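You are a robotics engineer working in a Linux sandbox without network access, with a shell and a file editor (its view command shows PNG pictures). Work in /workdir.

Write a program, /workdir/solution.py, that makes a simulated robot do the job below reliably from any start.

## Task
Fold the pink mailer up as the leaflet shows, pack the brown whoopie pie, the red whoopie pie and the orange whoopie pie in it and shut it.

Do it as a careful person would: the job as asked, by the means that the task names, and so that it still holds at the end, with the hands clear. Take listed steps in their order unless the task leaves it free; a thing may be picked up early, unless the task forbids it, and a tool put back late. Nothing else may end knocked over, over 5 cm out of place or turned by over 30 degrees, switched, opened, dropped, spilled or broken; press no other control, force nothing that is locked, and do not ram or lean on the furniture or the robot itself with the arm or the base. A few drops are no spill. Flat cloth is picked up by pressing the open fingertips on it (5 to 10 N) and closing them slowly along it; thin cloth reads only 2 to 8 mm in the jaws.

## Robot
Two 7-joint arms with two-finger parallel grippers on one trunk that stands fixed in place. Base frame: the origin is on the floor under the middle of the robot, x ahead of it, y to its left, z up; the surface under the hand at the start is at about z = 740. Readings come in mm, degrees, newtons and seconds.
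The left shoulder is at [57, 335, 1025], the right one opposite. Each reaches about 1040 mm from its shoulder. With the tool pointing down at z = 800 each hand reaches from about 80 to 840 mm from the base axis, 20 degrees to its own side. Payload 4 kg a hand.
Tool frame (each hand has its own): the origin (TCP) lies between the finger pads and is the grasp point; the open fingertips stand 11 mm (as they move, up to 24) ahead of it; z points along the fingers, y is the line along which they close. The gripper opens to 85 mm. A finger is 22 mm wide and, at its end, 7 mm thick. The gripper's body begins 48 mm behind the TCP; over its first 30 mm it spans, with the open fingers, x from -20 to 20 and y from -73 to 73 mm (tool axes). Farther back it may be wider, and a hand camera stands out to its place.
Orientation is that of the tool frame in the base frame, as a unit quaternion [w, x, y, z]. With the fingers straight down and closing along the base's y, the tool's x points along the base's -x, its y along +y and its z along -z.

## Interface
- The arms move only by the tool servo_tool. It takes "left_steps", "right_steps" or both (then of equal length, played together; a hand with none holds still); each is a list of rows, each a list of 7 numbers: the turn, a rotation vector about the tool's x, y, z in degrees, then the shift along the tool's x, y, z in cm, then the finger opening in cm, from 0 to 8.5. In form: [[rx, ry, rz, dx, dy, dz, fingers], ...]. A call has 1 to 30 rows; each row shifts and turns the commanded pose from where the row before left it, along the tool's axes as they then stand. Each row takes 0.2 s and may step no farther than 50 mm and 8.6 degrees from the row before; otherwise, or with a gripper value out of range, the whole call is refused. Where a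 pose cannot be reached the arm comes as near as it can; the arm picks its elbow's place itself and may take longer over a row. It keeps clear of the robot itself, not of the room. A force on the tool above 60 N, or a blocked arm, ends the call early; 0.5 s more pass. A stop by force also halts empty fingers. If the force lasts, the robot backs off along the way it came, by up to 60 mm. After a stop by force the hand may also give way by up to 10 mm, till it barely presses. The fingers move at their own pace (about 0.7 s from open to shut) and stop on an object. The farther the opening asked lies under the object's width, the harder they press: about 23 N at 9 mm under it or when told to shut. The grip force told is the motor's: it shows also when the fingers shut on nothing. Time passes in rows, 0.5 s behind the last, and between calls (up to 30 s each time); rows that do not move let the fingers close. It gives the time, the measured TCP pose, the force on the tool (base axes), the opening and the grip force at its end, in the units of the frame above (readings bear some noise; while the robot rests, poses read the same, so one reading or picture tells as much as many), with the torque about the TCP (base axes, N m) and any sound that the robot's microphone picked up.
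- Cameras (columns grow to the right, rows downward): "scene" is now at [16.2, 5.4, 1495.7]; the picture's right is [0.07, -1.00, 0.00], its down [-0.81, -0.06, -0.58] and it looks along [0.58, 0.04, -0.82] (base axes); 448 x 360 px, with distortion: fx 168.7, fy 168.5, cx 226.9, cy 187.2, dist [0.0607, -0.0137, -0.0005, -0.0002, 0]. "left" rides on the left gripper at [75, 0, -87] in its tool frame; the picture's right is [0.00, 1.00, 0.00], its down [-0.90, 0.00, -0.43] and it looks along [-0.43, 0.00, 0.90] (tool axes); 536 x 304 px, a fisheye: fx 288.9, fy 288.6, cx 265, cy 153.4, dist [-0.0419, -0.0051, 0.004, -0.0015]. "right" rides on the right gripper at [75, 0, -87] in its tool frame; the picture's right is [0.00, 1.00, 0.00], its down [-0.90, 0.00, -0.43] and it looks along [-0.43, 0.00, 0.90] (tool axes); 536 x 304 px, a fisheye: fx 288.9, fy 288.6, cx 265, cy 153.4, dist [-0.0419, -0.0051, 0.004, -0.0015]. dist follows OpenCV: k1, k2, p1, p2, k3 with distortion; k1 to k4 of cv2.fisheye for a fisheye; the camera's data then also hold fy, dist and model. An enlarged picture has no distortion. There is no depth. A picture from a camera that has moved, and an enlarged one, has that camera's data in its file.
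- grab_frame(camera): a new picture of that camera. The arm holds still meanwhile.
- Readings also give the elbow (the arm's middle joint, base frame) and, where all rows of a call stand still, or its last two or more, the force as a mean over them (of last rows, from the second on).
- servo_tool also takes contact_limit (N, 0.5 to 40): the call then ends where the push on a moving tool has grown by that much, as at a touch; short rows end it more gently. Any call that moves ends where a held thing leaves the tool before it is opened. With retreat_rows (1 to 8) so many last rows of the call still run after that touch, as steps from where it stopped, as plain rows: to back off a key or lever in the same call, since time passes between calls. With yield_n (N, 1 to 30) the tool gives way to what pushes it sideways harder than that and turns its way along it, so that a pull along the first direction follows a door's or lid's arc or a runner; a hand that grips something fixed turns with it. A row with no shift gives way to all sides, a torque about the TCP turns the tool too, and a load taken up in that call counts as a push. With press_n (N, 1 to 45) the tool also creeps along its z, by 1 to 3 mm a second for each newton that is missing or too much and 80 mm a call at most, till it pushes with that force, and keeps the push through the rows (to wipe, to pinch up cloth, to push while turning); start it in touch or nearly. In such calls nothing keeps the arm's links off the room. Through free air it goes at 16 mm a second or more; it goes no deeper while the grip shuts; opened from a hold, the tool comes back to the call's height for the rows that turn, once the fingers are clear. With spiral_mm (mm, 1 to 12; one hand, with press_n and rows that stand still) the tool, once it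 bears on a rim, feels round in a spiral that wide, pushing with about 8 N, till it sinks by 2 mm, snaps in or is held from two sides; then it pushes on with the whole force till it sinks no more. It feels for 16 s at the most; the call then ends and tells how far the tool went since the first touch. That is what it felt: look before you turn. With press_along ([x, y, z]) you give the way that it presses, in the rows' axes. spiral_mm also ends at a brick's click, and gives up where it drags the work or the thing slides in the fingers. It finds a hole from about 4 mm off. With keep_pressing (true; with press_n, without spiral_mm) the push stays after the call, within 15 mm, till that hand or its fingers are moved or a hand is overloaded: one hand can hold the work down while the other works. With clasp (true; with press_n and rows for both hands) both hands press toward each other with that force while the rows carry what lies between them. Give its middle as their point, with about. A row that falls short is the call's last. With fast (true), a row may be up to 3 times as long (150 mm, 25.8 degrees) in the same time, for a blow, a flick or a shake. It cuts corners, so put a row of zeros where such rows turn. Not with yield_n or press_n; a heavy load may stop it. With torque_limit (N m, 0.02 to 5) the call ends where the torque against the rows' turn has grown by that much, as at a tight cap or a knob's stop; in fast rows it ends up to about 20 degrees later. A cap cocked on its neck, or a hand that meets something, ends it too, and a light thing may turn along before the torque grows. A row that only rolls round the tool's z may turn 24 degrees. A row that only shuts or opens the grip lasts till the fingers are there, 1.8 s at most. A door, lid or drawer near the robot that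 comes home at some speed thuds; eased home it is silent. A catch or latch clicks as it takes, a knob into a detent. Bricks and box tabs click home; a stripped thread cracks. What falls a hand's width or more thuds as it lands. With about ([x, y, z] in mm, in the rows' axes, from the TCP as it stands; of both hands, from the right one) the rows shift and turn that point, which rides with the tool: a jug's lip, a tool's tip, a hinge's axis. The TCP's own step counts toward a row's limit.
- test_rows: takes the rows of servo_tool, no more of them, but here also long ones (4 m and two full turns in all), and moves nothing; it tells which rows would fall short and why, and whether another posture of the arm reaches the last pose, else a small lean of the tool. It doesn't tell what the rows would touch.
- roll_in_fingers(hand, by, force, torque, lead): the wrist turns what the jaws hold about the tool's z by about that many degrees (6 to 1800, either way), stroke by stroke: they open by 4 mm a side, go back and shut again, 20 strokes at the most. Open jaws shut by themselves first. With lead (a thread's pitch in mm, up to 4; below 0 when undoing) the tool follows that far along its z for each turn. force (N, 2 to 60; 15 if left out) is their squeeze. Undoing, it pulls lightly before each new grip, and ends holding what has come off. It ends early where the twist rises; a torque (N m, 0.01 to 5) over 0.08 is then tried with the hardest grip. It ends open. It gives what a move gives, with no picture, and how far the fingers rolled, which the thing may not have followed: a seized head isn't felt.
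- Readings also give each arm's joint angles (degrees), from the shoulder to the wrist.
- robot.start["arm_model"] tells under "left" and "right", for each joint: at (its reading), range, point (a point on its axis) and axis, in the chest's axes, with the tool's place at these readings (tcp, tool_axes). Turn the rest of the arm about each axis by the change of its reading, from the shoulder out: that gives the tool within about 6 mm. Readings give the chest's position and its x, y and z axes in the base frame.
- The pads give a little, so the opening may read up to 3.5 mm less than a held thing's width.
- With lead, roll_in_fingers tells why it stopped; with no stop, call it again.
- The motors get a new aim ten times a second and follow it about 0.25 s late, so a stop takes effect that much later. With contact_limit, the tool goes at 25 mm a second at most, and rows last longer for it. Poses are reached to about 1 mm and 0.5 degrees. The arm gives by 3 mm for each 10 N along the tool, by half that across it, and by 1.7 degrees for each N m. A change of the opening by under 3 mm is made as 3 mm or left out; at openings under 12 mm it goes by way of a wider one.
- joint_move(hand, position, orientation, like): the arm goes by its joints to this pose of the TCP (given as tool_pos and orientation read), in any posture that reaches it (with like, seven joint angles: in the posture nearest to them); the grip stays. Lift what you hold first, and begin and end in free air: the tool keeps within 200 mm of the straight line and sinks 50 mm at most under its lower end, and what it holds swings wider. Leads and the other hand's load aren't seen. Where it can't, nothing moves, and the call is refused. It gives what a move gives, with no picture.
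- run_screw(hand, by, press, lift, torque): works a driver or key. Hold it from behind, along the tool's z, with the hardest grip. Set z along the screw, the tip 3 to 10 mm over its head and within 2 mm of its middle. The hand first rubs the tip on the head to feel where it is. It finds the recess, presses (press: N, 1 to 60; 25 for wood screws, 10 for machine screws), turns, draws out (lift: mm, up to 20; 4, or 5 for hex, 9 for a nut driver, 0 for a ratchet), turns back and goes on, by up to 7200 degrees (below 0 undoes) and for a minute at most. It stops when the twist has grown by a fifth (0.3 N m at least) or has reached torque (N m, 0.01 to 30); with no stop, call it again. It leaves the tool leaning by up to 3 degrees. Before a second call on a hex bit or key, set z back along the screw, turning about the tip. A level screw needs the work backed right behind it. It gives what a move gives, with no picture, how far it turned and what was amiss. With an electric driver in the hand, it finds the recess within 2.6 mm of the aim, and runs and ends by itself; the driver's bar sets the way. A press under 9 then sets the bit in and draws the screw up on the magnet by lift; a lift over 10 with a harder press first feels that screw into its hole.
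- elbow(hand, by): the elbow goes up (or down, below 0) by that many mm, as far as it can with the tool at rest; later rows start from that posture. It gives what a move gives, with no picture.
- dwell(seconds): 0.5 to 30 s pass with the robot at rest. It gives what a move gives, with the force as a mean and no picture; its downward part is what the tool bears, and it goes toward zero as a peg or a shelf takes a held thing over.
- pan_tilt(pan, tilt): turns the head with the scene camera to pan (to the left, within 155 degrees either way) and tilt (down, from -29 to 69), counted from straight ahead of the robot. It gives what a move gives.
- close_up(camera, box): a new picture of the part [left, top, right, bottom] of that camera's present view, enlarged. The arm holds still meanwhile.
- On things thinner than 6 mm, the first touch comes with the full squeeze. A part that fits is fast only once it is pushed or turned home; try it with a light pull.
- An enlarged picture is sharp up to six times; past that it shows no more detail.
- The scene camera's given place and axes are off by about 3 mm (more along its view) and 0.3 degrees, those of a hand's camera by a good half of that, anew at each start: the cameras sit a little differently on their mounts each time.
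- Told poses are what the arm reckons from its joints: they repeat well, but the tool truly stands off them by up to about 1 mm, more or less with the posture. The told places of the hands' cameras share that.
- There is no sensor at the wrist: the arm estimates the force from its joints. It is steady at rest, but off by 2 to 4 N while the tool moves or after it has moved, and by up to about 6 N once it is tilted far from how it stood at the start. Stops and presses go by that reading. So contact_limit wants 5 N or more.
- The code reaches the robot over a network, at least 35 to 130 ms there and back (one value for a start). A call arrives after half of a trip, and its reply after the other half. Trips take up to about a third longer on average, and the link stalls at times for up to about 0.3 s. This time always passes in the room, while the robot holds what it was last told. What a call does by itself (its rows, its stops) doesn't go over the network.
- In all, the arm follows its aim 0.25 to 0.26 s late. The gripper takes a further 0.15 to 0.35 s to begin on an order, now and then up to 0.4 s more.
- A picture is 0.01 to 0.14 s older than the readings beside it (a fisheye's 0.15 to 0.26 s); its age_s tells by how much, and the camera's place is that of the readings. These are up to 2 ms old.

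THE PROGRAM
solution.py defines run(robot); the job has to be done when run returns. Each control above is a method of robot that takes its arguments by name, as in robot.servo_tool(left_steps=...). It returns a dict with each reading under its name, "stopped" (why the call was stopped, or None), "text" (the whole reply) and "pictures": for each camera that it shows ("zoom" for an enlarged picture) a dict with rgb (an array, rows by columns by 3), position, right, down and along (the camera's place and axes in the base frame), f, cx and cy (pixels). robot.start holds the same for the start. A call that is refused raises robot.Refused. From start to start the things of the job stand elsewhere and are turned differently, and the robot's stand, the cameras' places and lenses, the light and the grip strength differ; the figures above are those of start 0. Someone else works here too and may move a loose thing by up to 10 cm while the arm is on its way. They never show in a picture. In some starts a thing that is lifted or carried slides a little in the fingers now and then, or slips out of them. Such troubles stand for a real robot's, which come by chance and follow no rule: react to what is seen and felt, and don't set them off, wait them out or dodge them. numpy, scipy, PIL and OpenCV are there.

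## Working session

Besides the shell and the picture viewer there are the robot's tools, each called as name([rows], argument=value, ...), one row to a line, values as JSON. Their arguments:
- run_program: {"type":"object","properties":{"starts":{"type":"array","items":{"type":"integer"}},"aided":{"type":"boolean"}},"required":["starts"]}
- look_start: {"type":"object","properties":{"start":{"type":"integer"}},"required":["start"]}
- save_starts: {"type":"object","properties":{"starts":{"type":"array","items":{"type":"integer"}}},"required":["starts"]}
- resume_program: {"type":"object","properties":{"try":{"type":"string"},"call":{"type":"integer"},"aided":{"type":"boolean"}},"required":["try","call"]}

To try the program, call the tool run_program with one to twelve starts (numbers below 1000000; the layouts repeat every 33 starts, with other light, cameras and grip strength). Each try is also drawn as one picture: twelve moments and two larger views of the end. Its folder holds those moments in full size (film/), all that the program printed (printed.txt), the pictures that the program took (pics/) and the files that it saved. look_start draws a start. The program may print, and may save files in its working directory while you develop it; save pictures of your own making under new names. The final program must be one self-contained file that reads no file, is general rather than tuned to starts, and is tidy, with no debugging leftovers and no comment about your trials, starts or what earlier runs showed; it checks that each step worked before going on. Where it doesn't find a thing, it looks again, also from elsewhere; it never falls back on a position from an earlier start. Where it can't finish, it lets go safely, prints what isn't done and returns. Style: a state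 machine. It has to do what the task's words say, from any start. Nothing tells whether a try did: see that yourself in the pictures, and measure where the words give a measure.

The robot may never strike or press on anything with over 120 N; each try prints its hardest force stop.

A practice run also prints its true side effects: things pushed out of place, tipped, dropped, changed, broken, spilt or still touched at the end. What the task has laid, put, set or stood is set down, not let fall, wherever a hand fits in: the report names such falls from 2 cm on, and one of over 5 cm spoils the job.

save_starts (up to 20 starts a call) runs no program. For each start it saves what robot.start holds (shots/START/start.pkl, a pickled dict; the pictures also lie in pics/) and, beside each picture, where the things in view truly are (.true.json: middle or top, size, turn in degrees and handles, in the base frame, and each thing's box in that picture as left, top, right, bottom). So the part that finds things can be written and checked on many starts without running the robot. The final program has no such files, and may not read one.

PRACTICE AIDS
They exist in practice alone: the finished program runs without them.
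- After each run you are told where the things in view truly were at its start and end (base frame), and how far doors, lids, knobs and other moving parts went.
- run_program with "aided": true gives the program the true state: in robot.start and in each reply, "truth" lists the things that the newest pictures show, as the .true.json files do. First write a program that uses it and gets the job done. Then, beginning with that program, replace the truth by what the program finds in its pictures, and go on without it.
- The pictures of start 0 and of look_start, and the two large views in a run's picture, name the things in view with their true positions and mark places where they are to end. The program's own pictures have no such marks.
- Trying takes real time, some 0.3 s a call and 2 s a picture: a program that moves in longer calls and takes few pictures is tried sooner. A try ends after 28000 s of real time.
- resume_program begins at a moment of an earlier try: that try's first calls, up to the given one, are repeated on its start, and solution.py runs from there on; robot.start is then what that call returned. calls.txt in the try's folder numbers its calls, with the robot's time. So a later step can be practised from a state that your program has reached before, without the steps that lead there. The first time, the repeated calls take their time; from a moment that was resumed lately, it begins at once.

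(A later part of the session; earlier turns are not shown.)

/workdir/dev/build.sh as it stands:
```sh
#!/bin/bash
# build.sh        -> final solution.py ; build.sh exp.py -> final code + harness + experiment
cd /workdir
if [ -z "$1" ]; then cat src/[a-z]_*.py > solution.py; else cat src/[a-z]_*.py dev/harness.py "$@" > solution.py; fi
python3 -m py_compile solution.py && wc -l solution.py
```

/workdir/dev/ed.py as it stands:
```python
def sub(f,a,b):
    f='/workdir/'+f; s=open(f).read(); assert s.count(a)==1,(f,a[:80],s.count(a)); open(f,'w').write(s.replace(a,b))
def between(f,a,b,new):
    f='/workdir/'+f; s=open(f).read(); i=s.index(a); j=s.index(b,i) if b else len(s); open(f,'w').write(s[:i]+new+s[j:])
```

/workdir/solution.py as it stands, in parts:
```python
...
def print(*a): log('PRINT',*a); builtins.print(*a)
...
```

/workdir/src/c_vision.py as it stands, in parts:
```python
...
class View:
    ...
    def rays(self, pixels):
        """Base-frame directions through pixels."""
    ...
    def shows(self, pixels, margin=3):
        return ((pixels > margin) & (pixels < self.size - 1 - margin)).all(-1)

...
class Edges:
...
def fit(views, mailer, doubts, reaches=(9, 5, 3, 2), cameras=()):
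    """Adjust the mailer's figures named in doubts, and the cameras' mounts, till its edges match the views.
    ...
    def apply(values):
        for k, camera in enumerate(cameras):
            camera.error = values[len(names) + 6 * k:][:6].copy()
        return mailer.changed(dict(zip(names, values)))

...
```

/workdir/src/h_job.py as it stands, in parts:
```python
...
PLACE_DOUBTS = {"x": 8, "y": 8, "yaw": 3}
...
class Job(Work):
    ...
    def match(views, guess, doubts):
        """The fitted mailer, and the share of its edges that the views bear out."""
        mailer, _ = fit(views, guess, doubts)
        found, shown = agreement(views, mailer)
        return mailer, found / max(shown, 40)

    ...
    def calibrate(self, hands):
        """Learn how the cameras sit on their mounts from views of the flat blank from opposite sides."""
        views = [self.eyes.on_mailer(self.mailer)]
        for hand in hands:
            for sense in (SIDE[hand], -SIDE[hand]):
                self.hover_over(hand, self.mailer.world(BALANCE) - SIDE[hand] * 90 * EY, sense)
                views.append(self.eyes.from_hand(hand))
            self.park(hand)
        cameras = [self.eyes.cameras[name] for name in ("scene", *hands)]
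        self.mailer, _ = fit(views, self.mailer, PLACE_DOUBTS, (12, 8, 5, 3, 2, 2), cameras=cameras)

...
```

```bash
cd /workdir && cat src/b_model.py src/c_vision.py src/d_table.py
```

```text
# ---------------------------------------------------------------------------------------------------
# The mailer: flat panels joined by creases
# ---------------------------------------------------------------------------------------------------

HALF_CARD = 1.5


def arc_points(centre, radius, angles):
    return [(centre[0] + radius * cos(a), centre[1] + radius * sin(a)) for a in angles]


def die_line():
    """Each panel's parent and outline in the flat blank. The crease runs from the last point to the first."""
    flap = [(87.5, 209)] + arc_points((67.5, 240.7), 20, range(0, 91, 30))
    notch = arc_points((0, -109.5), 11, range(0, 181, 30))
    panels = {
        "floor": (None, [(-103.3, -51.5), (103.3, -51.5), (103.3, 51.5), (-103.3, 51.5)]),
        "front": ("floor", [(100, -51.5), (100, -109.5), *notch, (-100, -109.5), (-100, -51.5)]),
        "back": ("floor", [(100, 51.5), (100, 109.7), (-100, 109.7), (-100, 51.5)]),
        "lid": ("back", [(92.5, 109.7), (92.5, 209), (-92.5, 209), (-92.5, 109.7)]),
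        "flap": ("lid", flap + [(-x, y) for x, y in flap[::-1]]),
    }
    ear = [(100, 55), (147.5, 55), (147.5, 91.5), (121, 106.3), (100, 107.7)]
    for hand in HANDS:
        halves = {
            "outer": ("floor", [(103.3, -53), (161.3, -53), (161.3, 53), (103.3, 53)]),
            "top": (hand + " outer", [(161.3, -49), (168, -49), (168, 49), (161.3, 49)]),
            "inner": (hand + " top", [(168, -49), (224.7, -46), (224.7, -9), (227, -9), (227, 9), (224.7, 9),
                                      (224.7, 46), (168, 49)]),
            "front ear": ("front", [(x, -y) for x, y in ear]),
            "back ear": ("back", ear),
            "wing": ("lid", [(92, 112), (106, 116), (118, 124), (130, 137), (141, 156), (141, 185), (92, 203)]),
        }
        for name, (parent, outline) in halves.items():
            panels[hand + " " + name] = (parent, [(SIDE[hand] * x, y) for x, y in outline])
    return {name: (parent, np.array(outline, float)) for name, (parent, outline) in panels.items()}


class Pattern:
    """The blank's panels, with points along their cut edges and creases."""

    CORNER = vec(-240, -120)
    SPACING = 6.0

    def __init__(self):
        panels = die_line()
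        self.names = list(panels)
        self.parent = [parent and self.names.index(parent) for parent, _ in panels.values()]
        self.outline = [outline for _, outline in panels.values()]
        self.masks = np.zeros((len(panels), 400, 480), np.uint8)
        self.pivot, self.axis = [], []
        for mask, outline in zip(self.masks, self.outline):
            cv2.fillPoly(mask, [np.round((outline - self.CORNER) * 8).astype(np.int32)], 1, shift=3)
            axis = unit(vec(*(outline[0] - outline[-1]), 0))
            away = vec(*(outline.mean(0) - outline[0]), 0)
            self.pivot.append(vec(*outline[0], HALF_CARD))
            self.axis.append(axis * np.sign(np.cross(axis, away)[2]))
        rows = [row for k in range(len(panels)) for row in self.border(k)]
        self.panel, self.point, self.outward, self.creased = (np.array(column) for column in zip(*rows))
        self.along = np.cross(EZ, self.outward)

    def border(self, k):
        """Points round panel k, leaving out those on the creases of the panels that hang on it."""
        outline = self.outline[k]
        sense = np.sign(cv2.contourArea(outline.astype(np.float32), oriented=True))
        children = [j for j, parent in enumerate(self.parent) if parent == k]
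        for i, (a, b) in enumerate(zip(outline, np.roll(outline, -1, 0))):
            outward = sense * np.cross(unit(vec(*(b - a), 0)), EZ)
            creased = k > 0 and i == len(outline) - 1
            count = int(np.linalg.norm(b - a) / self.SPACING + 0.3)
            for share in (np.arange(count) + 0.5) / max(count, 1):
                point = vec(*(a + share * (b - a)), HALF_CARD)
                if not any(self.covers(j, point + reach * outward) for j in children for reach in (1, 3)):
                    yield k, point, outward, creased

    def covers(self, k, points):
        cell = np.clip(np.round(points[..., :2] - self.CORNER), 0, (479, 399)).astype(int)
        return self.masks[k][cell[..., 1], cell[..., 0]] > 0


PATTERN = Pattern()


def side_folds(hand, outer):
    """The three creases of a side as they stand while its outer wall goes through this angle."""
    stages = {"outer": (0, 16, 51, 62, 90), "top": (0, 9, 36, 50, 90), "inner": (0, 8, 2, 55, 90)}
    return {f"{hand} {part}": float(np.interp(outer, stages["outer"], angles)) for part, angles in stages.items()}


class Mailer:
    """Where the mailer stands and how far each crease is folded."""

    def __init__(self, x, y, yaw, z, folds=None):
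        self.x, self.y, self.yaw, self.z = x, y, yaw, z
        self.folds = dict.fromkeys(PATTERN.names[1:], 0.0) if folds is None else dict(folds)

    def moved(self, x, y, yaw):
        return Mailer(x, y, yaw, self.z, self.folds)

    def changed(self, steps):
        """A copy with steps added to x, y, yaw or folds."""
        copy = self.moved(self.x + steps.get("x", 0), self.y + steps.get("y", 0), self.yaw + steps.get("yaw", 0))
        for name in steps.keys() & copy.folds.keys():
            copy.folds[name] += steps[name]
        return copy

    def folded(self, crease, angle):
        """A copy with a crease at this angle. The rest of a side follows its outer wall."""
        copy = self.moved(self.x, self.y, self.yaw)
        copy.folds[crease] = angle
        if crease.endswith("outer"):
            copy.folds.update(side_folds(crease.split()[0], angle))
        return copy

    def shifted(self, x, y):
        """A copy moved along its own axes."""
        return self.moved(*self.world((x, y, 0))[:2], self.yaw)

    @property
    def origin(self):
        return vec(self.x, self.y, self.z)

    @property
    def axes(self):
        return turn_z(self.yaw)

    def world(self, points):
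        return self.origin + np.asarray(points, float) @ self.axes.T

    def local(self, points):
        return (np.asarray(points, float) - self.origin) @ self.axes

    def frames(self):
        """Rotations and shifts that take each panel from the flat blank to the base frame."""
        turns, shifts = [self.axes], [self.origin]
        for k, name in enumerate(PATTERN.names[1:], 1):
            fold, pivot, parent = rotation(PATTERN.axis[k] * self.folds[name]), PATTERN.pivot[k], PATTERN.parent[k]
            turns.append(turns[parent] @ fold)
            shifts.append(turns[parent] @ (pivot - fold @ pivot) + shifts[parent])
        return np.array(turns), np.array(shifts)

    def place(self, panels, points):
        """Base-frame places of points of the flat blank."""
        turns, shifts = self.frames()
        return np.einsum("nij,nj->ni", turns[panels], points) + shifts[panels]

    def first_hit(self, eye, targets, skip=None):
        """Distance from the eye to the first panel on the way through each target."""
        rays = unit(targets - eye)
        nearest = np.full(len(rays), np.inf)
        for k, (turn, shift) in enumerate(zip(*self.frames())):
            start, ways = (eye - shift) @ turn, rays @ turn
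            reach = (HALF_CARD - start[2]) / (ways[:, 2] + 1e-9)
            hit = (reach > 0) & PATTERN.covers(k, start + reach[:, None] * ways)
            if skip is not None:
                hit &= skip != k
            nearest = np.where(hit, np.minimum(nearest, reach), nearest)
        return nearest


# ---------------------------------------------------------------------------------------------------
# Pictures, and fitting the mailer to them
# ---------------------------------------------------------------------------------------------------

PINK = 0.22  # (red + blue) / 2 over green, less one, of the card once the table is made grey


def table_colour(rgb):
    """The commonest bright, nearly grey colour of a picture."""
    pixels = cv2.blur(rgb.astype(np.float32), (5, 5))[::2, ::2].reshape(-1, 3) + 1
    tint = np.log(pixels[:, (0, 2)] / pixels[:, 1:2])
    usable = (pixels[:, 1] > 0.6 * np.percentile(pixels[:, 1], 95)) & (np.abs(tint).max(1) < 0.25)
    if usable.sum() < 100:
        return vec(180, 180, 180)
    pixels, tint = pixels[usable], tint[usable]
    counts, reds, blues = np.histogram2d(*tint.T, bins=50, range=[(-0.25, 0.25)] * 2)
    i, j = np.unravel_index(cv2.GaussianBlur(counts, (0, 0), 1.2).argmax(), counts.shape)
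    return np.median(pixels[np.abs(tint - (reds[i], blues[j])).max(1) < 0.04], axis=0)


class Camera:
    """What is learnt of a camera: its colour cast and how it sits on its mount."""

    def __init__(self, name):
        self.name = name
        self.grey = None
        self.error = np.zeros(6)  # shift (mm) and turn (degrees) in the camera's own axes
        self.doubt = vec(3, 3, 5, 0.3, 0.3, 0.3) * (1 if name == "scene" else 0.6)


class View:
    """One picture with its camera's place."""

    def __init__(self, picture, camera):
        if camera.grey is None:
            camera.grey = table_colour(picture["rgb"])
        self.camera, self.picture = camera, picture
        self.rgb = (picture["rgb"] / camera.grey).astype(np.float32)
        self.size = vec(*self.rgb.shape[1::-1])
        self.focal = vec(picture["f"], picture.get("fy", picture["f"]))
        self.centre = vec(picture["cx"], picture["cy"]) - 0.5
        self.told_axes = np.column_stack([picture[key] for key in ("right", "down", "along")])
        smooth = cv2.GaussianBlur(self.rgb, (0, 0), 0.7)
        self.magenta = (smooth[..., 0] + smooth[..., 2]) / 2 - smooth[..., 1]
        self.green = smooth[..., 1] + 0.04
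        self.pinkness = self.magenta / self.green / PINK

    @property
    def eye(self):
        return self.picture["position"] + self.told_axes @ self.camera.error[:3]

    @property
    def axes(self):
        return self.told_axes @ rotation(self.camera.error[3:])

    def distort(self, q):
        """Picture coordinates, over the focal length, of directions in the camera's axes."""
        model, k = self.picture.get("model"), self.picture.get("dist")
        if model == "fisheye":
            radius = np.linalg.norm(q[..., :2], axis=-1, keepdims=True) + 1e-9
            angle = np.minimum(np.arctan2(radius, q[..., 2:]), 1.5)
            return q[..., :2] / radius * angle * np.polyval([*k[::-1], 1], angle ** 2)
        flat = q[..., :2] / np.maximum(q[..., 2:], 1e-3)
        if model != "radial":
            return flat
        a, b = flat[..., 0], flat[..., 1]
        square = np.minimum(a * a + b * b, 4)
        gain = np.polyval([k[4], k[1], k[0], 1], square)
        return np.stack([a * gain + 2 * k[2] * a * b + k[3] * (square + 2 * a * a),
                         b * gain + k[2] * (square + 2 * b * b) + 2 * k[3] * a * b], -1)

    def project(self, points):
        return self.distort((points - self.eye) @ self.axes) * self.focal + self.centre

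    def rays(self, pixels):
        """Base-frame directions through pixels."""
        wanted = (np.asarray(pixels, float) - self.centre) / self.focal
        guess = wanted.copy()
        for _ in range(12):
            radius = np.linalg.norm(guess, axis=-1, keepdims=True) + 1e-9
            depth = radius / np.tan(radius) if self.picture.get("model") == "fisheye" else np.ones_like(radius)
            q = np.concatenate([guess, depth], -1)
            guess = guess + 0.9 * (wanted - self.distort(q))
        return unit(q) @ self.axes.T

    def on_level(self, pixels, height):
        rays = self.rays(pixels)
        return self.eye + rays * (height - self.eye[2]) / np.minimum(rays[..., 2:], -1e-3)

    def shows(self, pixels, margin=3):
        return ((pixels > margin) & (pixels < self.size - 1 - margin)).all(-1)

    @staticmethod
    def sample(layer, pixels):
        flat = pixels.reshape(-1, 2).astype(np.float32)
        padded = np.zeros((-(-max(len(flat), 1) // 1024) * 1024, 2), np.float32)
        padded[:len(flat)] = np.clip(flat, -1e4, 1e4)
        values = cv2.remap(layer, padded.reshape(-1, 1024, 2), None, cv2.INTER_LINEAR)
        return values.reshape(-1, *layer.shape[2:])[:len(flat)].reshape(pixels.shape[:-1] + layer.shape[2:])


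class Edges:
    """The points of the mailer at which a view should show pink on one side only."""

    def __init__(self, view, mailer):
        panel, creased = PATTERN.panel, PATTERN.creased
        turns, eye = mailer.frames()[0][panel], view.eye
        middle = mailer.place(panel, PATTERN.point)
        outward, along = (np.einsum("nij,nj->ni", turns, v) for v in (PATTERN.outward, PATTERN.along))
        sight, normal = unit(eye - middle), turns[:, :, 2]
        across = unit(np.cross(along, sight))
        across *= np.sign((across * outward).sum(1))[:, None]
        facing = (normal * sight).sum(1)
        offset = HALF_CARD * np.where(creased[:, None], across, np.sign(facing)[:, None] * normal)
        place = middle + offset
        distance = np.linalg.norm(place - eye, axis=1)
        pixel = view.project(place)
        band = ~creased & ((outward * sight).sum(1) > 0.55)  # the corrugated cut edge is turned to the camera
        clear = np.isinf(mailer.first_hit(eye, place + 2 * across))
        clear &= np.isinf(mailer.first_hit(eye, place + 4 * across))
        valid = view.shows(pixel) & (np.abs(facing) > 0.15) & (band | clear)
        for shift in (-3, 2.5):
            valid &= mailer.first_hit(eye, place + shift * across, panel) > distance - 3
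        self.view, self.panel = view, panel[valid]
        self.point = (PATTERN.point + np.einsum("nij,ni->nj", turns, offset))[valid]
        self.pixel = pixel[valid]
        self.tangent = view.project((place + along)[valid]) - self.pixel
        step = view.project((place + across)[valid]) - self.pixel
        normal = unit(self.tangent[:, ::-1] * (1, -1))
        scale = (normal * step).sum(1)
        self.normal, self.scale = normal * np.sign(scale)[:, None], np.abs(scale)  # scale: pixels per mm

    def measure(self, reach):
        """Look up to reach mm to either side of each point for the end of the pink."""
        view = self.view
        pitch = np.maximum(0.5, self.scale / 3)[:, None]
        half = int(np.ceil(reach * (self.scale[:, None] / pitch).max(initial=1))) + 4
        shifts = np.arange(-half, half + 1) * pitch
        pixels = self.pixel[:, None] + shifts[..., None] * self.normal[:, None]
        lanes = pixels + vec(-2, -1, 0, 1, 2)[:, None, None, None] * self.tangent[:, None]
        magenta, green = (view.sample(layer, lanes).mean(0) for layer in (view.magenta, view.green))
        inside, outside = magenta[:, :-8], np.minimum(magenta[:, 8:], magenta[:, 7:-1])
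        fall = magenta[:, 3:-5] - magenta[:, 5:-3]
        gap = shifts[:, 4:-4] / self.scale[:, None]
        good = (inside > 0.45 * PINK * green[:, :-8]) & (outside < 0.5 * inside) & (fall > 0.2 * inside)
        good &= (np.abs(gap) < reach) & view.shows(pixels[:, :-8], 0) & view.shows(pixels[:, 8:], 0)
        good &= (fall >= np.roll(fall, 1, 1)) & (fall > np.roll(fall, -1, 1))
        best = np.where(good, np.abs(gap), np.inf).argmin(1)
        rows = np.arange(len(best))
        before, peak, after = (fall[rows, np.clip(best + k, 0, fall.shape[1] - 1)] for k in (-1, 0, 1))
        fine = np.clip(0.5 * (before - after) / np.minimum(before - 2 * peak + after, -1e-6), -1, 1)
        self.found = good[rows, best]
        self.seen = self.pixel + (shifts[rows, best + 4] + fine * pitch[:, 0])[:, None] * self.normal
        return self

    def misses(self, mailer):
        """How far outside the model's edges the seen edges lie, in mm."""
        pixel = self.view.project(mailer.place(self.panel, self.point))
        return (((self.seen - pixel) * self.normal).sum(1) / self.scale)[self.found]

    def noise(self):
        return np.hypot(0.45, 0.3 / self.scale[self.found])


def fit(views, mailer, doubts, reaches=(9, 5, 3, 2), cameras=()):
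    """Adjust the mailer's figures named in doubts, and the cameras' mounts, till its edges match the views.

    Returns the mailer and how uncertain each figure remains.
    """
    names = list(doubts)
    prior = np.concatenate([[doubts[name] for name in names], *(camera.doubt for camera in cameras)])
    state = np.concatenate([np.zeros(len(names)), *(camera.error for camera in cameras)])

    def apply(values):
        for k, camera in enumerate(cameras):
            camera.error = values[len(names) + 6 * k:][:6].copy()
        return mailer.changed(dict(zip(names, values)))

    def misses(values):
        model = apply(values)
        return np.concatenate([e.misses(model) for e in edges])

    for reach in reaches:
        model = apply(state)
        edges = [Edges(view, model).measure(reach) for view in views]
        noise = np.concatenate([e.noise() for e in edges])
        miss = misses(state)
        slopes = np.column_stack([(miss - misses(state + 0.05 * step)) / 0.05 for step in np.eye(len(state))])
        step = np.zeros(len(state))
        for width in np.geomspace(reach, 0.25 * reach, 6):
            weight = 0.25 / noise ** 2 / (1 + ((miss - slopes @ step) / np.maximum(width, 1.5 * noise)) ** 2) ** 2
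            information = slopes.T @ (slopes * weight[:, None]) + np.diag(prior ** -2.0)
            step = np.linalg.solve(information, slopes.T @ (weight * miss) - state / prior ** 2)
        state = state + step
    return apply(state), dict(zip(names, np.sqrt(np.diag(np.linalg.inv(information)))))


def agreement(views, mailer, reach=1.8):
    """How many edge points are seen where the model has them, and how many are in view."""
    edges = [Edges(view, mailer).measure(reach) for view in views]
    return sum(int(e.found.sum()) for e in edges), sum(len(e.found) for e in edges)


def likeliest_fold(views, mailer, crease):
    """The mailer itself, or one with this crease at another angle that the views bear out clearly better."""
    def merit(model):
        found, shown = agreement(views, model, 3)
        return 2 * found - shown

    angles = range(-42 if crease.endswith(("ear", "lid")) else 0, 97, 4)
    best = max((mailer.folded(crease, angle) for angle in angles), key=merit)
    return best if merit(best) > merit(mailer) + 20 else mailer


def search(view, mailer, span, turn):
    """The place, within span mm and turn degrees of the mailer's, where its shape best covers the pink."""
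    pink = cv2.GaussianBlur(np.clip(2 * view.pinkness - 1, -1, 1).astype(np.float32), (0, 0), 1.0)
    pink[view.green < 0.2] *= 0.3
    pink = np.pad(pink[1:-1, 1:-1], 1)
    best = mailer
    for pitch, notch in ((12, 6), (4, 2)):
        frames = best.frames()[0][PATTERN.panel]
        border = best.place(PATTERN.panel, PATTERN.point)
        outward = np.einsum("nij,nj->ni", frames, PATTERN.outward)
        inner, outer = border - 1.2 * pitch * outward, border + 1.2 * pitch * outward
        free = np.isinf(best.first_hit(view.eye, outer))
        inner, outer = (best.local(points[free][::2]) for points in (inner, outer))
        steps = np.arange(-(span // pitch), span // pitch + 1) * pitch
        shifts = np.stack(np.meshgrid(steps, steps, 0), -1).reshape(-1, 1, 3)
        top, centre = -np.inf, best
        for yaw in centre.yaw + np.arange(-(turn // notch), turn // notch + 1) * notch:
            turned = centre.moved(centre.x, centre.y, yaw)
            inside, outside = (view.sample(pink, view.project(turned.world(points) + shifts))
                               for points in (inner, outer))
            scores = (np.minimum(inside, -outside) + 0.5 * (inside - outside)).mean(1)
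            if scores.max() > top:
                top, best = scores.max(), turned.moved(*(turned.origin + shifts[scores.argmax(), 0])[:2], yaw)
        span, turn = 12, 6
    return best


# ---------------------------------------------------------------------------------------------------
# The table, and where the mailer can go on it
# ---------------------------------------------------------------------------------------------------

BENCH_X, BENCH_Y = 505, -170  # where both hands reach all round the box
BALANCE = vec(0, 52, 0)  # the flat blank's centre of mass
SNATCH = 80  # the length of a quick pull


def table_edge(view, height, inward, offsets, stations):
    """The line along which the bright table top ends, as its inward normal and its offset, or None."""
    best = (0.04, None)
    for angle in np.arange(-8, 8.1, 0.5):
        normal = turn_z(angle) @ inward
        line = offsets[:, None, None] * normal + stations[:, None] * np.cross(EZ, normal) + height * EZ
        pixels = np.array([view.project(line + depth * normal) for depth in (-3, 4, 20)])
        outside, rim, top = np.log(view.sample(view.green, pixels) + 1e-3)
        drop = np.minimum(np.minimum(rim, top) - outside, 0.5) - np.minimum(2 * np.abs(rim - top), 0.5)
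        bare = (top > -0.6) & (view.sample(view.pinkness, pixels[1:]).max(0) < 0.4) & view.shows(pixels[0])
        scores = np.where(bare, np.maximum(drop, 0), 0).mean(1)
        if scores.max() > best[0]:
            best = (scores.max(), (normal, offsets[scores.argmax()]))
    return best[1]


class Table:
    """The table seen from above: its near edges and how far each spot lies from what stands on it."""

    CORNER = vec(200, -600)
    CELLS = (220, 260)
    CELL = 4.0

    def __init__(self, view, mailer):
        self.front = table_edge(view, mailer.z, EX, np.arange(260, 620, 1.5), np.arange(-400, 150, 10))
        if self.front is None:
            raise Trouble("the table's front edge is not to be seen")
        self.right = table_edge(view, mailer.z, EY, np.arange(-580, -200, 2), -self.front[1] - np.arange(20, 440, 8))
        cells = np.stack(np.meshgrid(*map(np.arange, self.CELLS)), -1)
        spots = np.dstack([self.CORNER + self.CELL * cells, np.full(cells.shape[:2], mailer.z)])
        pixels = view.project(spots)
        colour = np.log(cv2.GaussianBlur(view.sample(view.rgb, pixels), (0, 0), 0.8) + 0.05)
        contrast = cv2.morphologyEx(colour, cv2.MORPH_GRADIENT, np.ones((3, 3))).max(-1)
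        card = np.isfinite(mailer.first_hit(view.eye, spots.reshape(-1, 3))).reshape(contrast.shape)
        ignored = (cv2.dilate(card.astype(np.uint8), np.ones((7, 7))) > 0) | (self.margin(spots) < 20)
        taken = ((contrast > 0.14) & view.shows(pixels) & ~ignored).astype(np.uint8)
        _, labels, stats, _ = cv2.connectedComponentsWithStats(taken)
        taken &= stats[labels, cv2.CC_STAT_AREA] > 60
        taken = cv2.morphologyEx(taken, cv2.MORPH_CLOSE, cv2.getStructuringElement(cv2.MORPH_ELLIPSE, (15, 15)))
        outside, inside = (cv2.distanceTransform(mask, cv2.DIST_L2, 5) for mask in (1 - taken, taken))
        self.distances = (np.minimum(outside, 100) - inside + 1) * self.CELL

    def margin(self, points):
        """How far points lie inside the table's edges."""
        return np.min([points @ normal - offset for normal, offset in filter(None, (self.front, self.right))], 0)

    def room(self, points):
        """How far points lie from the nearest thing on the table; below zero within it."""
        cells = (points[..., :2] - self.CORNER) / self.CELL
        return View.sample(self.distances, np.clip(cells, 0, vec(*self.CELLS) - 1))

    def crowding(self, mailer, xs, ys):
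        """How deep things reach into a rectangle of the mailer's frame."""
        spots = np.stack(np.meshgrid(np.linspace(*xs, 24), np.linspace(*ys, 24), 0), -1).reshape(-1, 3)
        return max(0.0, -float(self.room(mailer.world(spots)).min()))

    def square_place(self, mailer, inset, y):
        """The mailer with its front to the table's edge and its middle inset mm from it."""
        normal, offset = self.front
        x = (offset + inset - y * normal[1]) / normal[0]
        return mailer.moved(x, y, np.degrees(np.arctan2(normal[1], normal[0])) - 90)

    def bench_inset(self):
        """How far from the edge the box stands once its front wall is up."""
        return max(85, BENCH_X - self.front[1])

    def folding_place(self, mailer):
        """Where the blank lies with its front wall over the edge and the hands have most room round it."""
        def cost(y):
            first, later = (self.square_place(mailer, inset, y) for inset in (52, self.bench_inset()))
            return (self.crowding(first, (-160, 160), (0, 280)) + self.crowding(first, (-245, 245), (-100, 120))
                    + self.crowding(later, (-225, 225), (-140, 140)) + self.crowding(later, (-160, 160), (0, 200))
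                    + self.crowding(later, (-268, 268), (-65, 65))
                    + max(0, -self.margin(first.world((130, 0, 0)))) + 0.1 * abs(y - BENCH_Y))

        return self.square_place(mailer, 52, min(np.arange(-330, -100, 5), key=cost))

    def escape(self, mailer):
        """Where to pull the flat blank to get it out from under what may rest on its rim, or None."""
        def room(place):
            return self.room(place.world(PATTERN.point[~PATTERN.creased])).min()

        def worth(way):
            near, far = (mailer.shifted(*distance * way) for distance in (30, SNATCH))
            return 2 * room(near) + room(far) - max(0, 90 - self.margin(far.world(BALANCE)))

        if room(mailer) > 18:
            return None
        return mailer.shifted(*SNATCH * max((vec(cos(a), sin(a)) for a in range(0, 360, 10)), key=worth))

    def route(self, start, goal):
        """Places of the flat blank that slide it to a spot with room, turn it there and slide it to the goal."""
        first, last = (vec(*mailer.world(BALANCE)[:2], mailer.yaw) for mailer in (start, goal))
        rim = (PATTERN.point[~PATTERN.creased][::4] - BALANCE)[:, :2] @ (1, 1j)
        spots = np.stack(np.meshgrid(np.arange(-40, 241, 20), np.arange(-200, 201, 20)), -1).reshape(-1, 2)
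        spots = np.vstack([first[:2], last[:2] + spots])
        turn = wrap(goal.yaw - start.yaw)
        corners = np.array([(first, (*spot, first[2]), (*spot, first[2] + angle), (*last[:2], first[2] + angle))
                            for spot in spots for angle in (turn, turn - 360 * np.sign(turn))])
        lengths = np.linalg.norm(np.diff(corners, axis=1) * (1, 1, 3), axis=2)
        places = np.linspace(corners[:, :-1], corners[:, 1:], 24, axis=2)
        points = (places[..., :2] @ (1, 1j))[..., None] + np.exp(1j * np.radians(places[..., 2:])) * rim
        squeeze = np.maximum(0, 25 - self.room(np.stack([points.real, points.imag], -1))).max(-1)
        margin = self.margin(places * (1, 1, 0))
        risk = squeeze ** 2 + np.maximum(0, 85 - margin) ** 2 + np.maximum(0, 180 - margin)
        best = ((40 + risk).mean(2) * lengths).sum(1).argmin()
        legs = zip(corners[best], corners[best, 1:], lengths[best])
        way = np.vstack([first] + [np.linspace(a, b, int(length / 6) + 2)[1:] for a, b, length in legs if length])
        return [start.moved(*(vec(x, y, 0) - turn_z(yaw) @ BALANCE)[:2], yaw) for x, y, yaw in way]
```

```bash
cd /workdir && dev/build.sh && awk 'length>120{print FILENAME": "FNR}' solution.py; python3 -m pyflakes solution.py 2>&1 | head; python3 - <<'E'
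import ast,re
s=open('/workdir/solution.py').read(); t=ast.parse(s)
names=set()
for n in ast.walk(t):
    if isinstance(n,(ast.FunctionDef,ast.ClassDef)): names.add(n.name)
    if isinstance(n,ast.Assign):
        for x in n.targets:
            for y in ast.walk(x):
                if isinstance(y,ast.Name) and y.id.isupper(): names.add(y.id)
for n in sorted(names):
    if len(re.findall(r'\b'+n+r'\b',s))<2: print('unused',n)
E
cat dev/none.py
```

```text
1868 solution.py
python3.13: No module named pyflakes
unused on_level
unused run
```

```bash
cd /workdir && python3 - <<'E'
import sys; sys.path.insert(0,'dev')
from ed import *
between('src/c_vision.py','    def rays(self, pixels):','    def shows(self','')
sub('src/c_vision.py','''    """Adjust the mailer's figures named in doubts, and the cameras' mounts, till its edges match the views.

    Returns the mailer and how uncertain each figure remains.
    """
''','''    """Adjust the mailer's figures named in doubts, and the cameras' mounts, till its edges match the views."""
''')
sub('src/c_vision.py',"    return apply(state), dict(zip(names, np.sqrt(np.diag(np.linalg.inv(information)))))","    return apply(state)")
sub('src/h_job.py',"        mailer, _ = fit(views, guess, doubts)","        mailer = fit(views, guess, doubts)")
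sub('src/h_job.py',"        self.mailer, _ = fit(views, self.mailer, PLACE_DOUBTS,","        self.mailer = fit(views, self.mailer, PLACE_DOUBTS,")
E
grep -n "rays(\|on_level\|fit(" src/*.py; dev/build.sh dev/none.py
```

```text
src/c_vision.py:152:def fit(views, mailer, doubts, reaches=(9, 5, 3, 2), cameras=()):
src/h_job.py:28:        mailer = fit(views, guess, doubts)
src/h_job.py:72:        self.mailer = fit(views, self.mailer, PLACE_DOUBTS, (12, 8, 5, 3, 2, 2), cameras=cameras)
1950 solution.py
```

run_program(starts=[100,101,102,103,104,105,106,107,108,109], aided=false)

```text
start 100: the program ran to its end; ended at 785 s after 456 calls; force stops 0; side effects: none; picture: runs/080_start100/film.png
truly, at the start (base frame, mm): pink mailer middle [478.0, -78.0, 741.0], turned -103.0 degrees; brown whoopie pie middle [677.0, 277.0, 766.0], turned -99.0 degrees; pink mailer inside top [482.0, -79.0, 743.0], turned -103.0 degrees; red whoopie pie middle [685.0, 194.0, 766.0], turned -85.0 degrees; orange whoopie pie middle [693.0, 110.0, 766.0], turned -71.0 degrees; pink mailer left inner wall middle [522.0, 113.0, 741.0], turned to -0.0 degrees (shut 90.0, open 0.0); pink mailer left wall top middle [515.0, 82.0, 741.0], turned to -0.0 degrees (shut 90.0, open 0.0); pink mailer front wall middle [400.0, -60.0, 741.0], turned to 0.0 degrees (shut 90.0, open 0.0); pink mailer right outer wall middle [449.0, -208.0, 741.0], turned to -0.0 degrees (shut 90.0, open 0.0); pink mailer right front ear middle [374.0, -180.0, 741.0], turned to -0.0 degrees (shut 90.0, open 0.0); pink mailer left outer wall middle [508.0, 51.0, 741.0], turned to -0.0 degrees (shut 90.0, open 0.0); pink mailer left front ear middle [429.0, 59.0, 741.0], turned to -0.0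 degrees (shut 90.0, open 0.0); pink mailer right wall top middle [441.0, -239.0, 741.0], turned to -0.0 degrees (shut 90.0, open 0.0); pink mailer back wall middle [557.0, -97.0, 741.0], turned to -0.0 degrees (shut 90.0, open 0.0); pink mailer right back ear middle [528.0, -215.0, 741.0], turned to 0.0 degrees (shut 90.0, open 0.0); serving board middle [685.0, 194.0, 745.0], turned -85.0 degrees
truly, at the end (base frame, mm): pink mailer middle [502.0, -175.0, 741.0], turned -93.0 degrees; pink mailer inside top [506.0, -175.0, 743.0], turned -93.0 degrees; pink mailer right wall top middle [498.0, -275.0, 799.0], turned to 94.4 degrees (shut 90.0, open 0.0); pink mailer right outer wall middle [497.0, -278.0, 771.0], turned to 89.5 degrees (shut 90.0, open 0.0); pink mailer right lid wing middle [499.0, -265.0, 776.0], turned to 93.5 degrees (shut 90.0, open 0.0); pink mailer right inner wall middle [498.0, -271.0, 771.0], turned to 84.9 degrees (shut 90.0, open 0.0); pink mailer lid middle [503.0, -175.0, 797.0], turned to 91.5 degrees (shut 90.0, open 0.0); pink mailer front wall middle [450.0, -172.0, 770.0], turned to 89.4 degrees (shut 90.0, open 0.0); pink mailer tuck flap middle [453.0, -172.0, 769.0], turned to 88.0 degrees (shut 90.0, open 0.0); pink mailer back wall middle [553.0, -177.0, 771.0], turned to 91.0 degrees (shut 90.0, open 0.0); berry cream round middle [671.0, 428.0, 750.0], turned 90.0 degrees; vanilla cream round middle [672.0, 512.0, 750.0], turned 90.0 degrees; pink mailer left wall top middle [506.0, -74.0, 800.0], turned to 88.5 degrees (shut 90.0, open 0.0); pink mailer left lid wing middle [507.0, -84.0, 776.0], turned to 93.6 degrees (shut 90.0, open 0.0); pink mailer left front ear middle [477.0, -73.0, 769.0], turned to 89.4 degrees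 (shut 90.0, open 0.0)
truly, parts that move: pink mailer left inner wall turns from 90 (shut) to 0 (open) degrees: -0 at the start, -0 to 101.7 on the way, 90.7 at the end; pink mailer left wall top turns from 90 (shut) to 0 (open) degrees: -0 at the start, -0 to 98.3 on the way, 88.5 at the end; pink mailer front wall turns from 90 (shut) to 0 (open) degrees: 0 at the start, -2.6 to 156.8 on the way, 89.4 at the end; pink mailer right outer wall turns from 90 (shut) to 0 (open) degrees: -0 at the start, -0 to 90.4 on the way, 89.5 at the end; pink mailer right front ear turns from 90 (shut) to 0 (open) degrees: -0 at the start, -64.9 to 147.9 on the way, 89.4 at the end; pink mailer left outer wall turns from 90 (shut) to 0 (open) degrees: -0 at the start, -0 to 90.4 on the way, 89.5 at the end; pink mailer left front ear turns from 90 (shut) to 0 (open) degrees: -0 at the start, -64.9 to 147.1 on the way, 89.4 at the end; pink mailer right wall top turns from 90 (shut) to 0 (open) degrees: -0 at the start, -0 to 99.4 on the way, 94.4 at the end
The mailer is folded up, packed and shut.

start 101: the program ran to its end; ended at 878 s after 491 calls; force stops 0; side effects: none; picture: runs/080_start101/film.png
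truly, at the start (base frame, mm): pink mailer middle [618.0, -220.0, 742.0], turned -162.0 degrees; brown whoopie pie middle [562.0, 164.0, 766.0], turned -124.0 degrees; pink mailer inside top [619.0, -224.0, 743.0], turned -162.0 degrees; red whoopie pie middle [533.0, 85.0, 766.0], turned -110.0 degrees; orange whoopie pie middle [505.0, 6.0, 766.0], turned -96.0 degrees; serving board middle [533.0, 85.0, 745.0], turned -110.0 degrees; pink mailer right outer wall middle [491.0, -260.0, 742.0], turned to 0.0 degrees (shut 90.0, open 0.0); pink mailer right front ear middle [477.0, -182.0, 742.0], turned to -0.0 degrees (shut 90.0, open 0.0); pink mailer right wall top middle [461.0, -270.0, 742.0], turned to -0.0 degrees (shut 90.0, open 0.0); pink mailer right inner wall middle [431.0, -280.0, 742.0], turned to -0.0 degrees (shut 90.0, open 0.0); pink mailer right back ear middle [525.0, -333.0, 742.0], turned to -0.0 degrees (shut 90.0, open 0.0); pink mailer front wall middle [593.0, -144.0, 742.0], turned to -0.0 degrees (shut 90.0, open 0.0); pink mailer back wall middle [642.0, -297.0, 742.0], turned to -0.0 degrees (shut 90.0, open 0.0); berry cream round middle [670.0, 328.0, 750.0], turned 90.0 degrees; pink mailer right lid wing middle [558.0, -407.0, 742.0], turned to -0.0 degrees (shut 90.0, open 0.0); pink mailer lid middle [666.0, -372.0, 742.0], turned to -0.0 degrees (shut 90.0, open 0.0)
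truly, at the end (base frame, mm): pink mailer middle [514.0, -279.0, 741.0], turned -96.0 degrees; pink mailer inside top [518.0, -279.0, 743.0], turned -96.0 degrees; pink mailer right wall top middle [503.0, -379.0, 800.0], turned to 89.8 degrees (shut 90.0, open 0.0); pink mailer right lid wing middle [505.0, -370.0, 777.0], turned to 92.2 degrees (shut 90.0, open 0.0); pink mailer right outer wall middle [503.0, -382.0, 771.0], turned to 89.5 degrees (shut 90.0, open 0.0); pink mailer right inner wall middle [503.0, -375.0, 771.0], turned to 89.4 degrees (shut 90.0, open 0.0); pink mailer lid middle [514.0, -279.0, 798.0], turned to 91.0 degrees (shut 90.0, open 0.0); pink mailer front wall middle [462.0, -274.0, 770.0], turned to 89.5 degrees (shut 90.0, open 0.0); pink mailer tuck flap middle [465.0, -274.0, 770.0], turned to 88.5 degrees (shut 90.0, open 0.0); pink mailer back wall middle [564.0, -285.0, 771.0], turned to 90.9 degrees (shut 90.0, open 0.0); pink mailer left wall top middle [524.0, -179.0, 800.0], turned to 81.2 degrees (shut 90.0, open 0.0); pink mailer left lid wing middle [525.0, -189.0, 777.0], turned to 93.1 degrees (shut 90.0, open 0.0); pink mailer left front ear middle [495.0, -176.0, 769.0], turned to 89.4 degrees (shut 90.0, open 0.0); pink mailer left inner wall middle [524.0, -183.0, 772.0], turned to 98.0 degrees (shut 90.0, open 0.0); pink mailer left outer wall middle [525.0, -176.0, 771.0], turned to 89.6 degrees (shut 90.0, open 0.0); vanilla cream round middle [671.0, 412.0, 750.0], turned 90.0 degrees
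truly, parts that move: pink mailer right outer wall turns from 90 (shut) to 0 (open) degrees: 0 at the start, 0 to 90.4 on the way, 89.5 at the end; pink mailer right front ear turns from 90 (shut) to 0 (open) degrees: -0 at the start, -64 to 147.6 on the way, 89.4 at the end; pink mailer right wall top turns from 90 (shut) to 0 (open) degrees: -0 at the start, -0 to 99.4 on the way, 89.8 at the end; pink mailer right inner wall turns from 90 (shut) to 0 (open) degrees: -0 at the start, -0 to 108.7 on the way, 89.4 at the end; pink mailer right back ear turns from 90 (shut) to 0 (open) degrees: -0 at the start, -71.8 to 146.6 on the way, 89.4 at the end; pink mailer front wall turns from 90 (shut) to 0 (open) degrees: -0 at the start, -2.6 to 156.5 on the way, 89.5 at the end; pink mailer back wall turns from 90 (shut) to 0 (open) degrees: -0 at the start, -0.5 to 159 on the way, 90.9 at the end; pink mailer right lid wing turns from 90 (shut) to 0 (open) degrees: -0 at the start, -0 to 155.5 on the way, 92.2 at the end
Could not tuck the flap in: the crease of the lid panel rests at 49 degrees
The mailer is folded up, packed and shut.

start 102: the program ran to its end; ended at 802 s after 457 calls; force stops 0; side effects: none; picture: runs/080_start102/film.png
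truly, at the start (base frame, mm): pink mailer middle [462.0, -62.0, 741.0], turned -93.0 degrees; brown whoopie pie middle [711.0, 137.0, 766.0], turned 81.0 degrees; pink mailer inside top [466.0, -63.0, 743.0], turned -93.0 degrees; red whoopie pie middle [704.0, 221.0, 766.0], turned 95.0 degrees; orange whoopie pie middle [698.0, 305.0, 766.0], turned 109.0 degrees; pink mailer back wall middle [542.0, -67.0, 741.0], turned to -0.0 degrees (shut 90.0, open 0.0); pink mailer right back ear middle [533.0, -189.0, 741.0], turned to 0.0 degrees (shut 90.0, open 0.0); pink mailer lid middle [621.0, -72.0, 741.0], turned to -0.0 degrees (shut 90.0, open 0.0); pink mailer left inner wall middle [473.0, 134.0, 741.0], turned to -0.0 degrees (shut 90.0, open 0.0); pink mailer right lid wing middle [614.0, -185.0, 741.0], turned to 0.0 degrees (shut 90.0, open 0.0); pink mailer right outer wall middle [454.0, -195.0, 741.0], turned to -0.0 degrees (shut 90.0, open 0.0); pink mailer left wall top middle [471.0, 102.0, 741.0], turned to -0.0 degrees (shut 90.0, open 0.0); pink mailer right wall top middle [452.0, -227.0, 741.0], turned to -0.0 degrees (shut 90.0, open 0.0); pink mailer front wall middle [381.0, -58.0, 741.0], turned to 0.0 degrees (shut 90.0, open 0.0); pink mailer left back ear middle [548.0, 55.0, 741.0], turned to 0.0 degrees (shut 90.0, open 0.0); pink mailer tuck flap middle [696.0, -76.0, 741.0], turned to -0.0 degrees (shut 90.0, open 0.0)
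truly, at the end (base frame, mm): pink mailer middle [505.0, -176.0, 741.0], turned -93.0 degrees; pink mailer inside top [509.0, -177.0, 743.0], turned -93.0 degrees; pink mailer right wall top middle [499.0, -276.0, 800.0], turned to 88.9 degrees (shut 90.0, open 0.0); pink mailer right outer wall middle [499.0, -280.0, 771.0], turned to 89.5 degrees (shut 90.0, open 0.0); pink mailer right lid wing middle [501.0, -267.0, 777.0], turned to 93.1 degrees (shut 90.0, open 0.0); pink mailer right inner wall middle [499.0, -273.0, 771.0], turned to 90.4 degrees (shut 90.0, open 0.0); pink mailer lid middle [505.0, -176.0, 798.0], turned to 90.6 degrees (shut 90.0, open 0.0); pink mailer front wall middle [453.0, -174.0, 770.0], turned to 89.5 degrees (shut 90.0, open 0.0); pink mailer tuck flap middle [456.0, -174.0, 771.0], turned to 89.0 degrees (shut 90.0, open 0.0); pink mailer back wall middle [556.0, -179.0, 771.0], turned to 90.9 degrees (shut 90.0, open 0.0); berry cream round middle [670.0, 478.0, 750.0], turned 90.0 degrees; pink mailer left wall top middle [510.0, -76.0, 800.0], turned to 84.8 degrees (shut 90.0, open 0.0); pink mailer left lid wing middle [510.0, -85.0, 777.0], turned to 91.6 degrees (shut 90.0, open 0.0); vanilla cream round middle [671.0, 562.0, 750.0], turned 90.0 degrees; pink mailer left front ear middle [481.0, -75.0, 769.0], turned to 89.4 degrees (shut 90.0, open 0.0)
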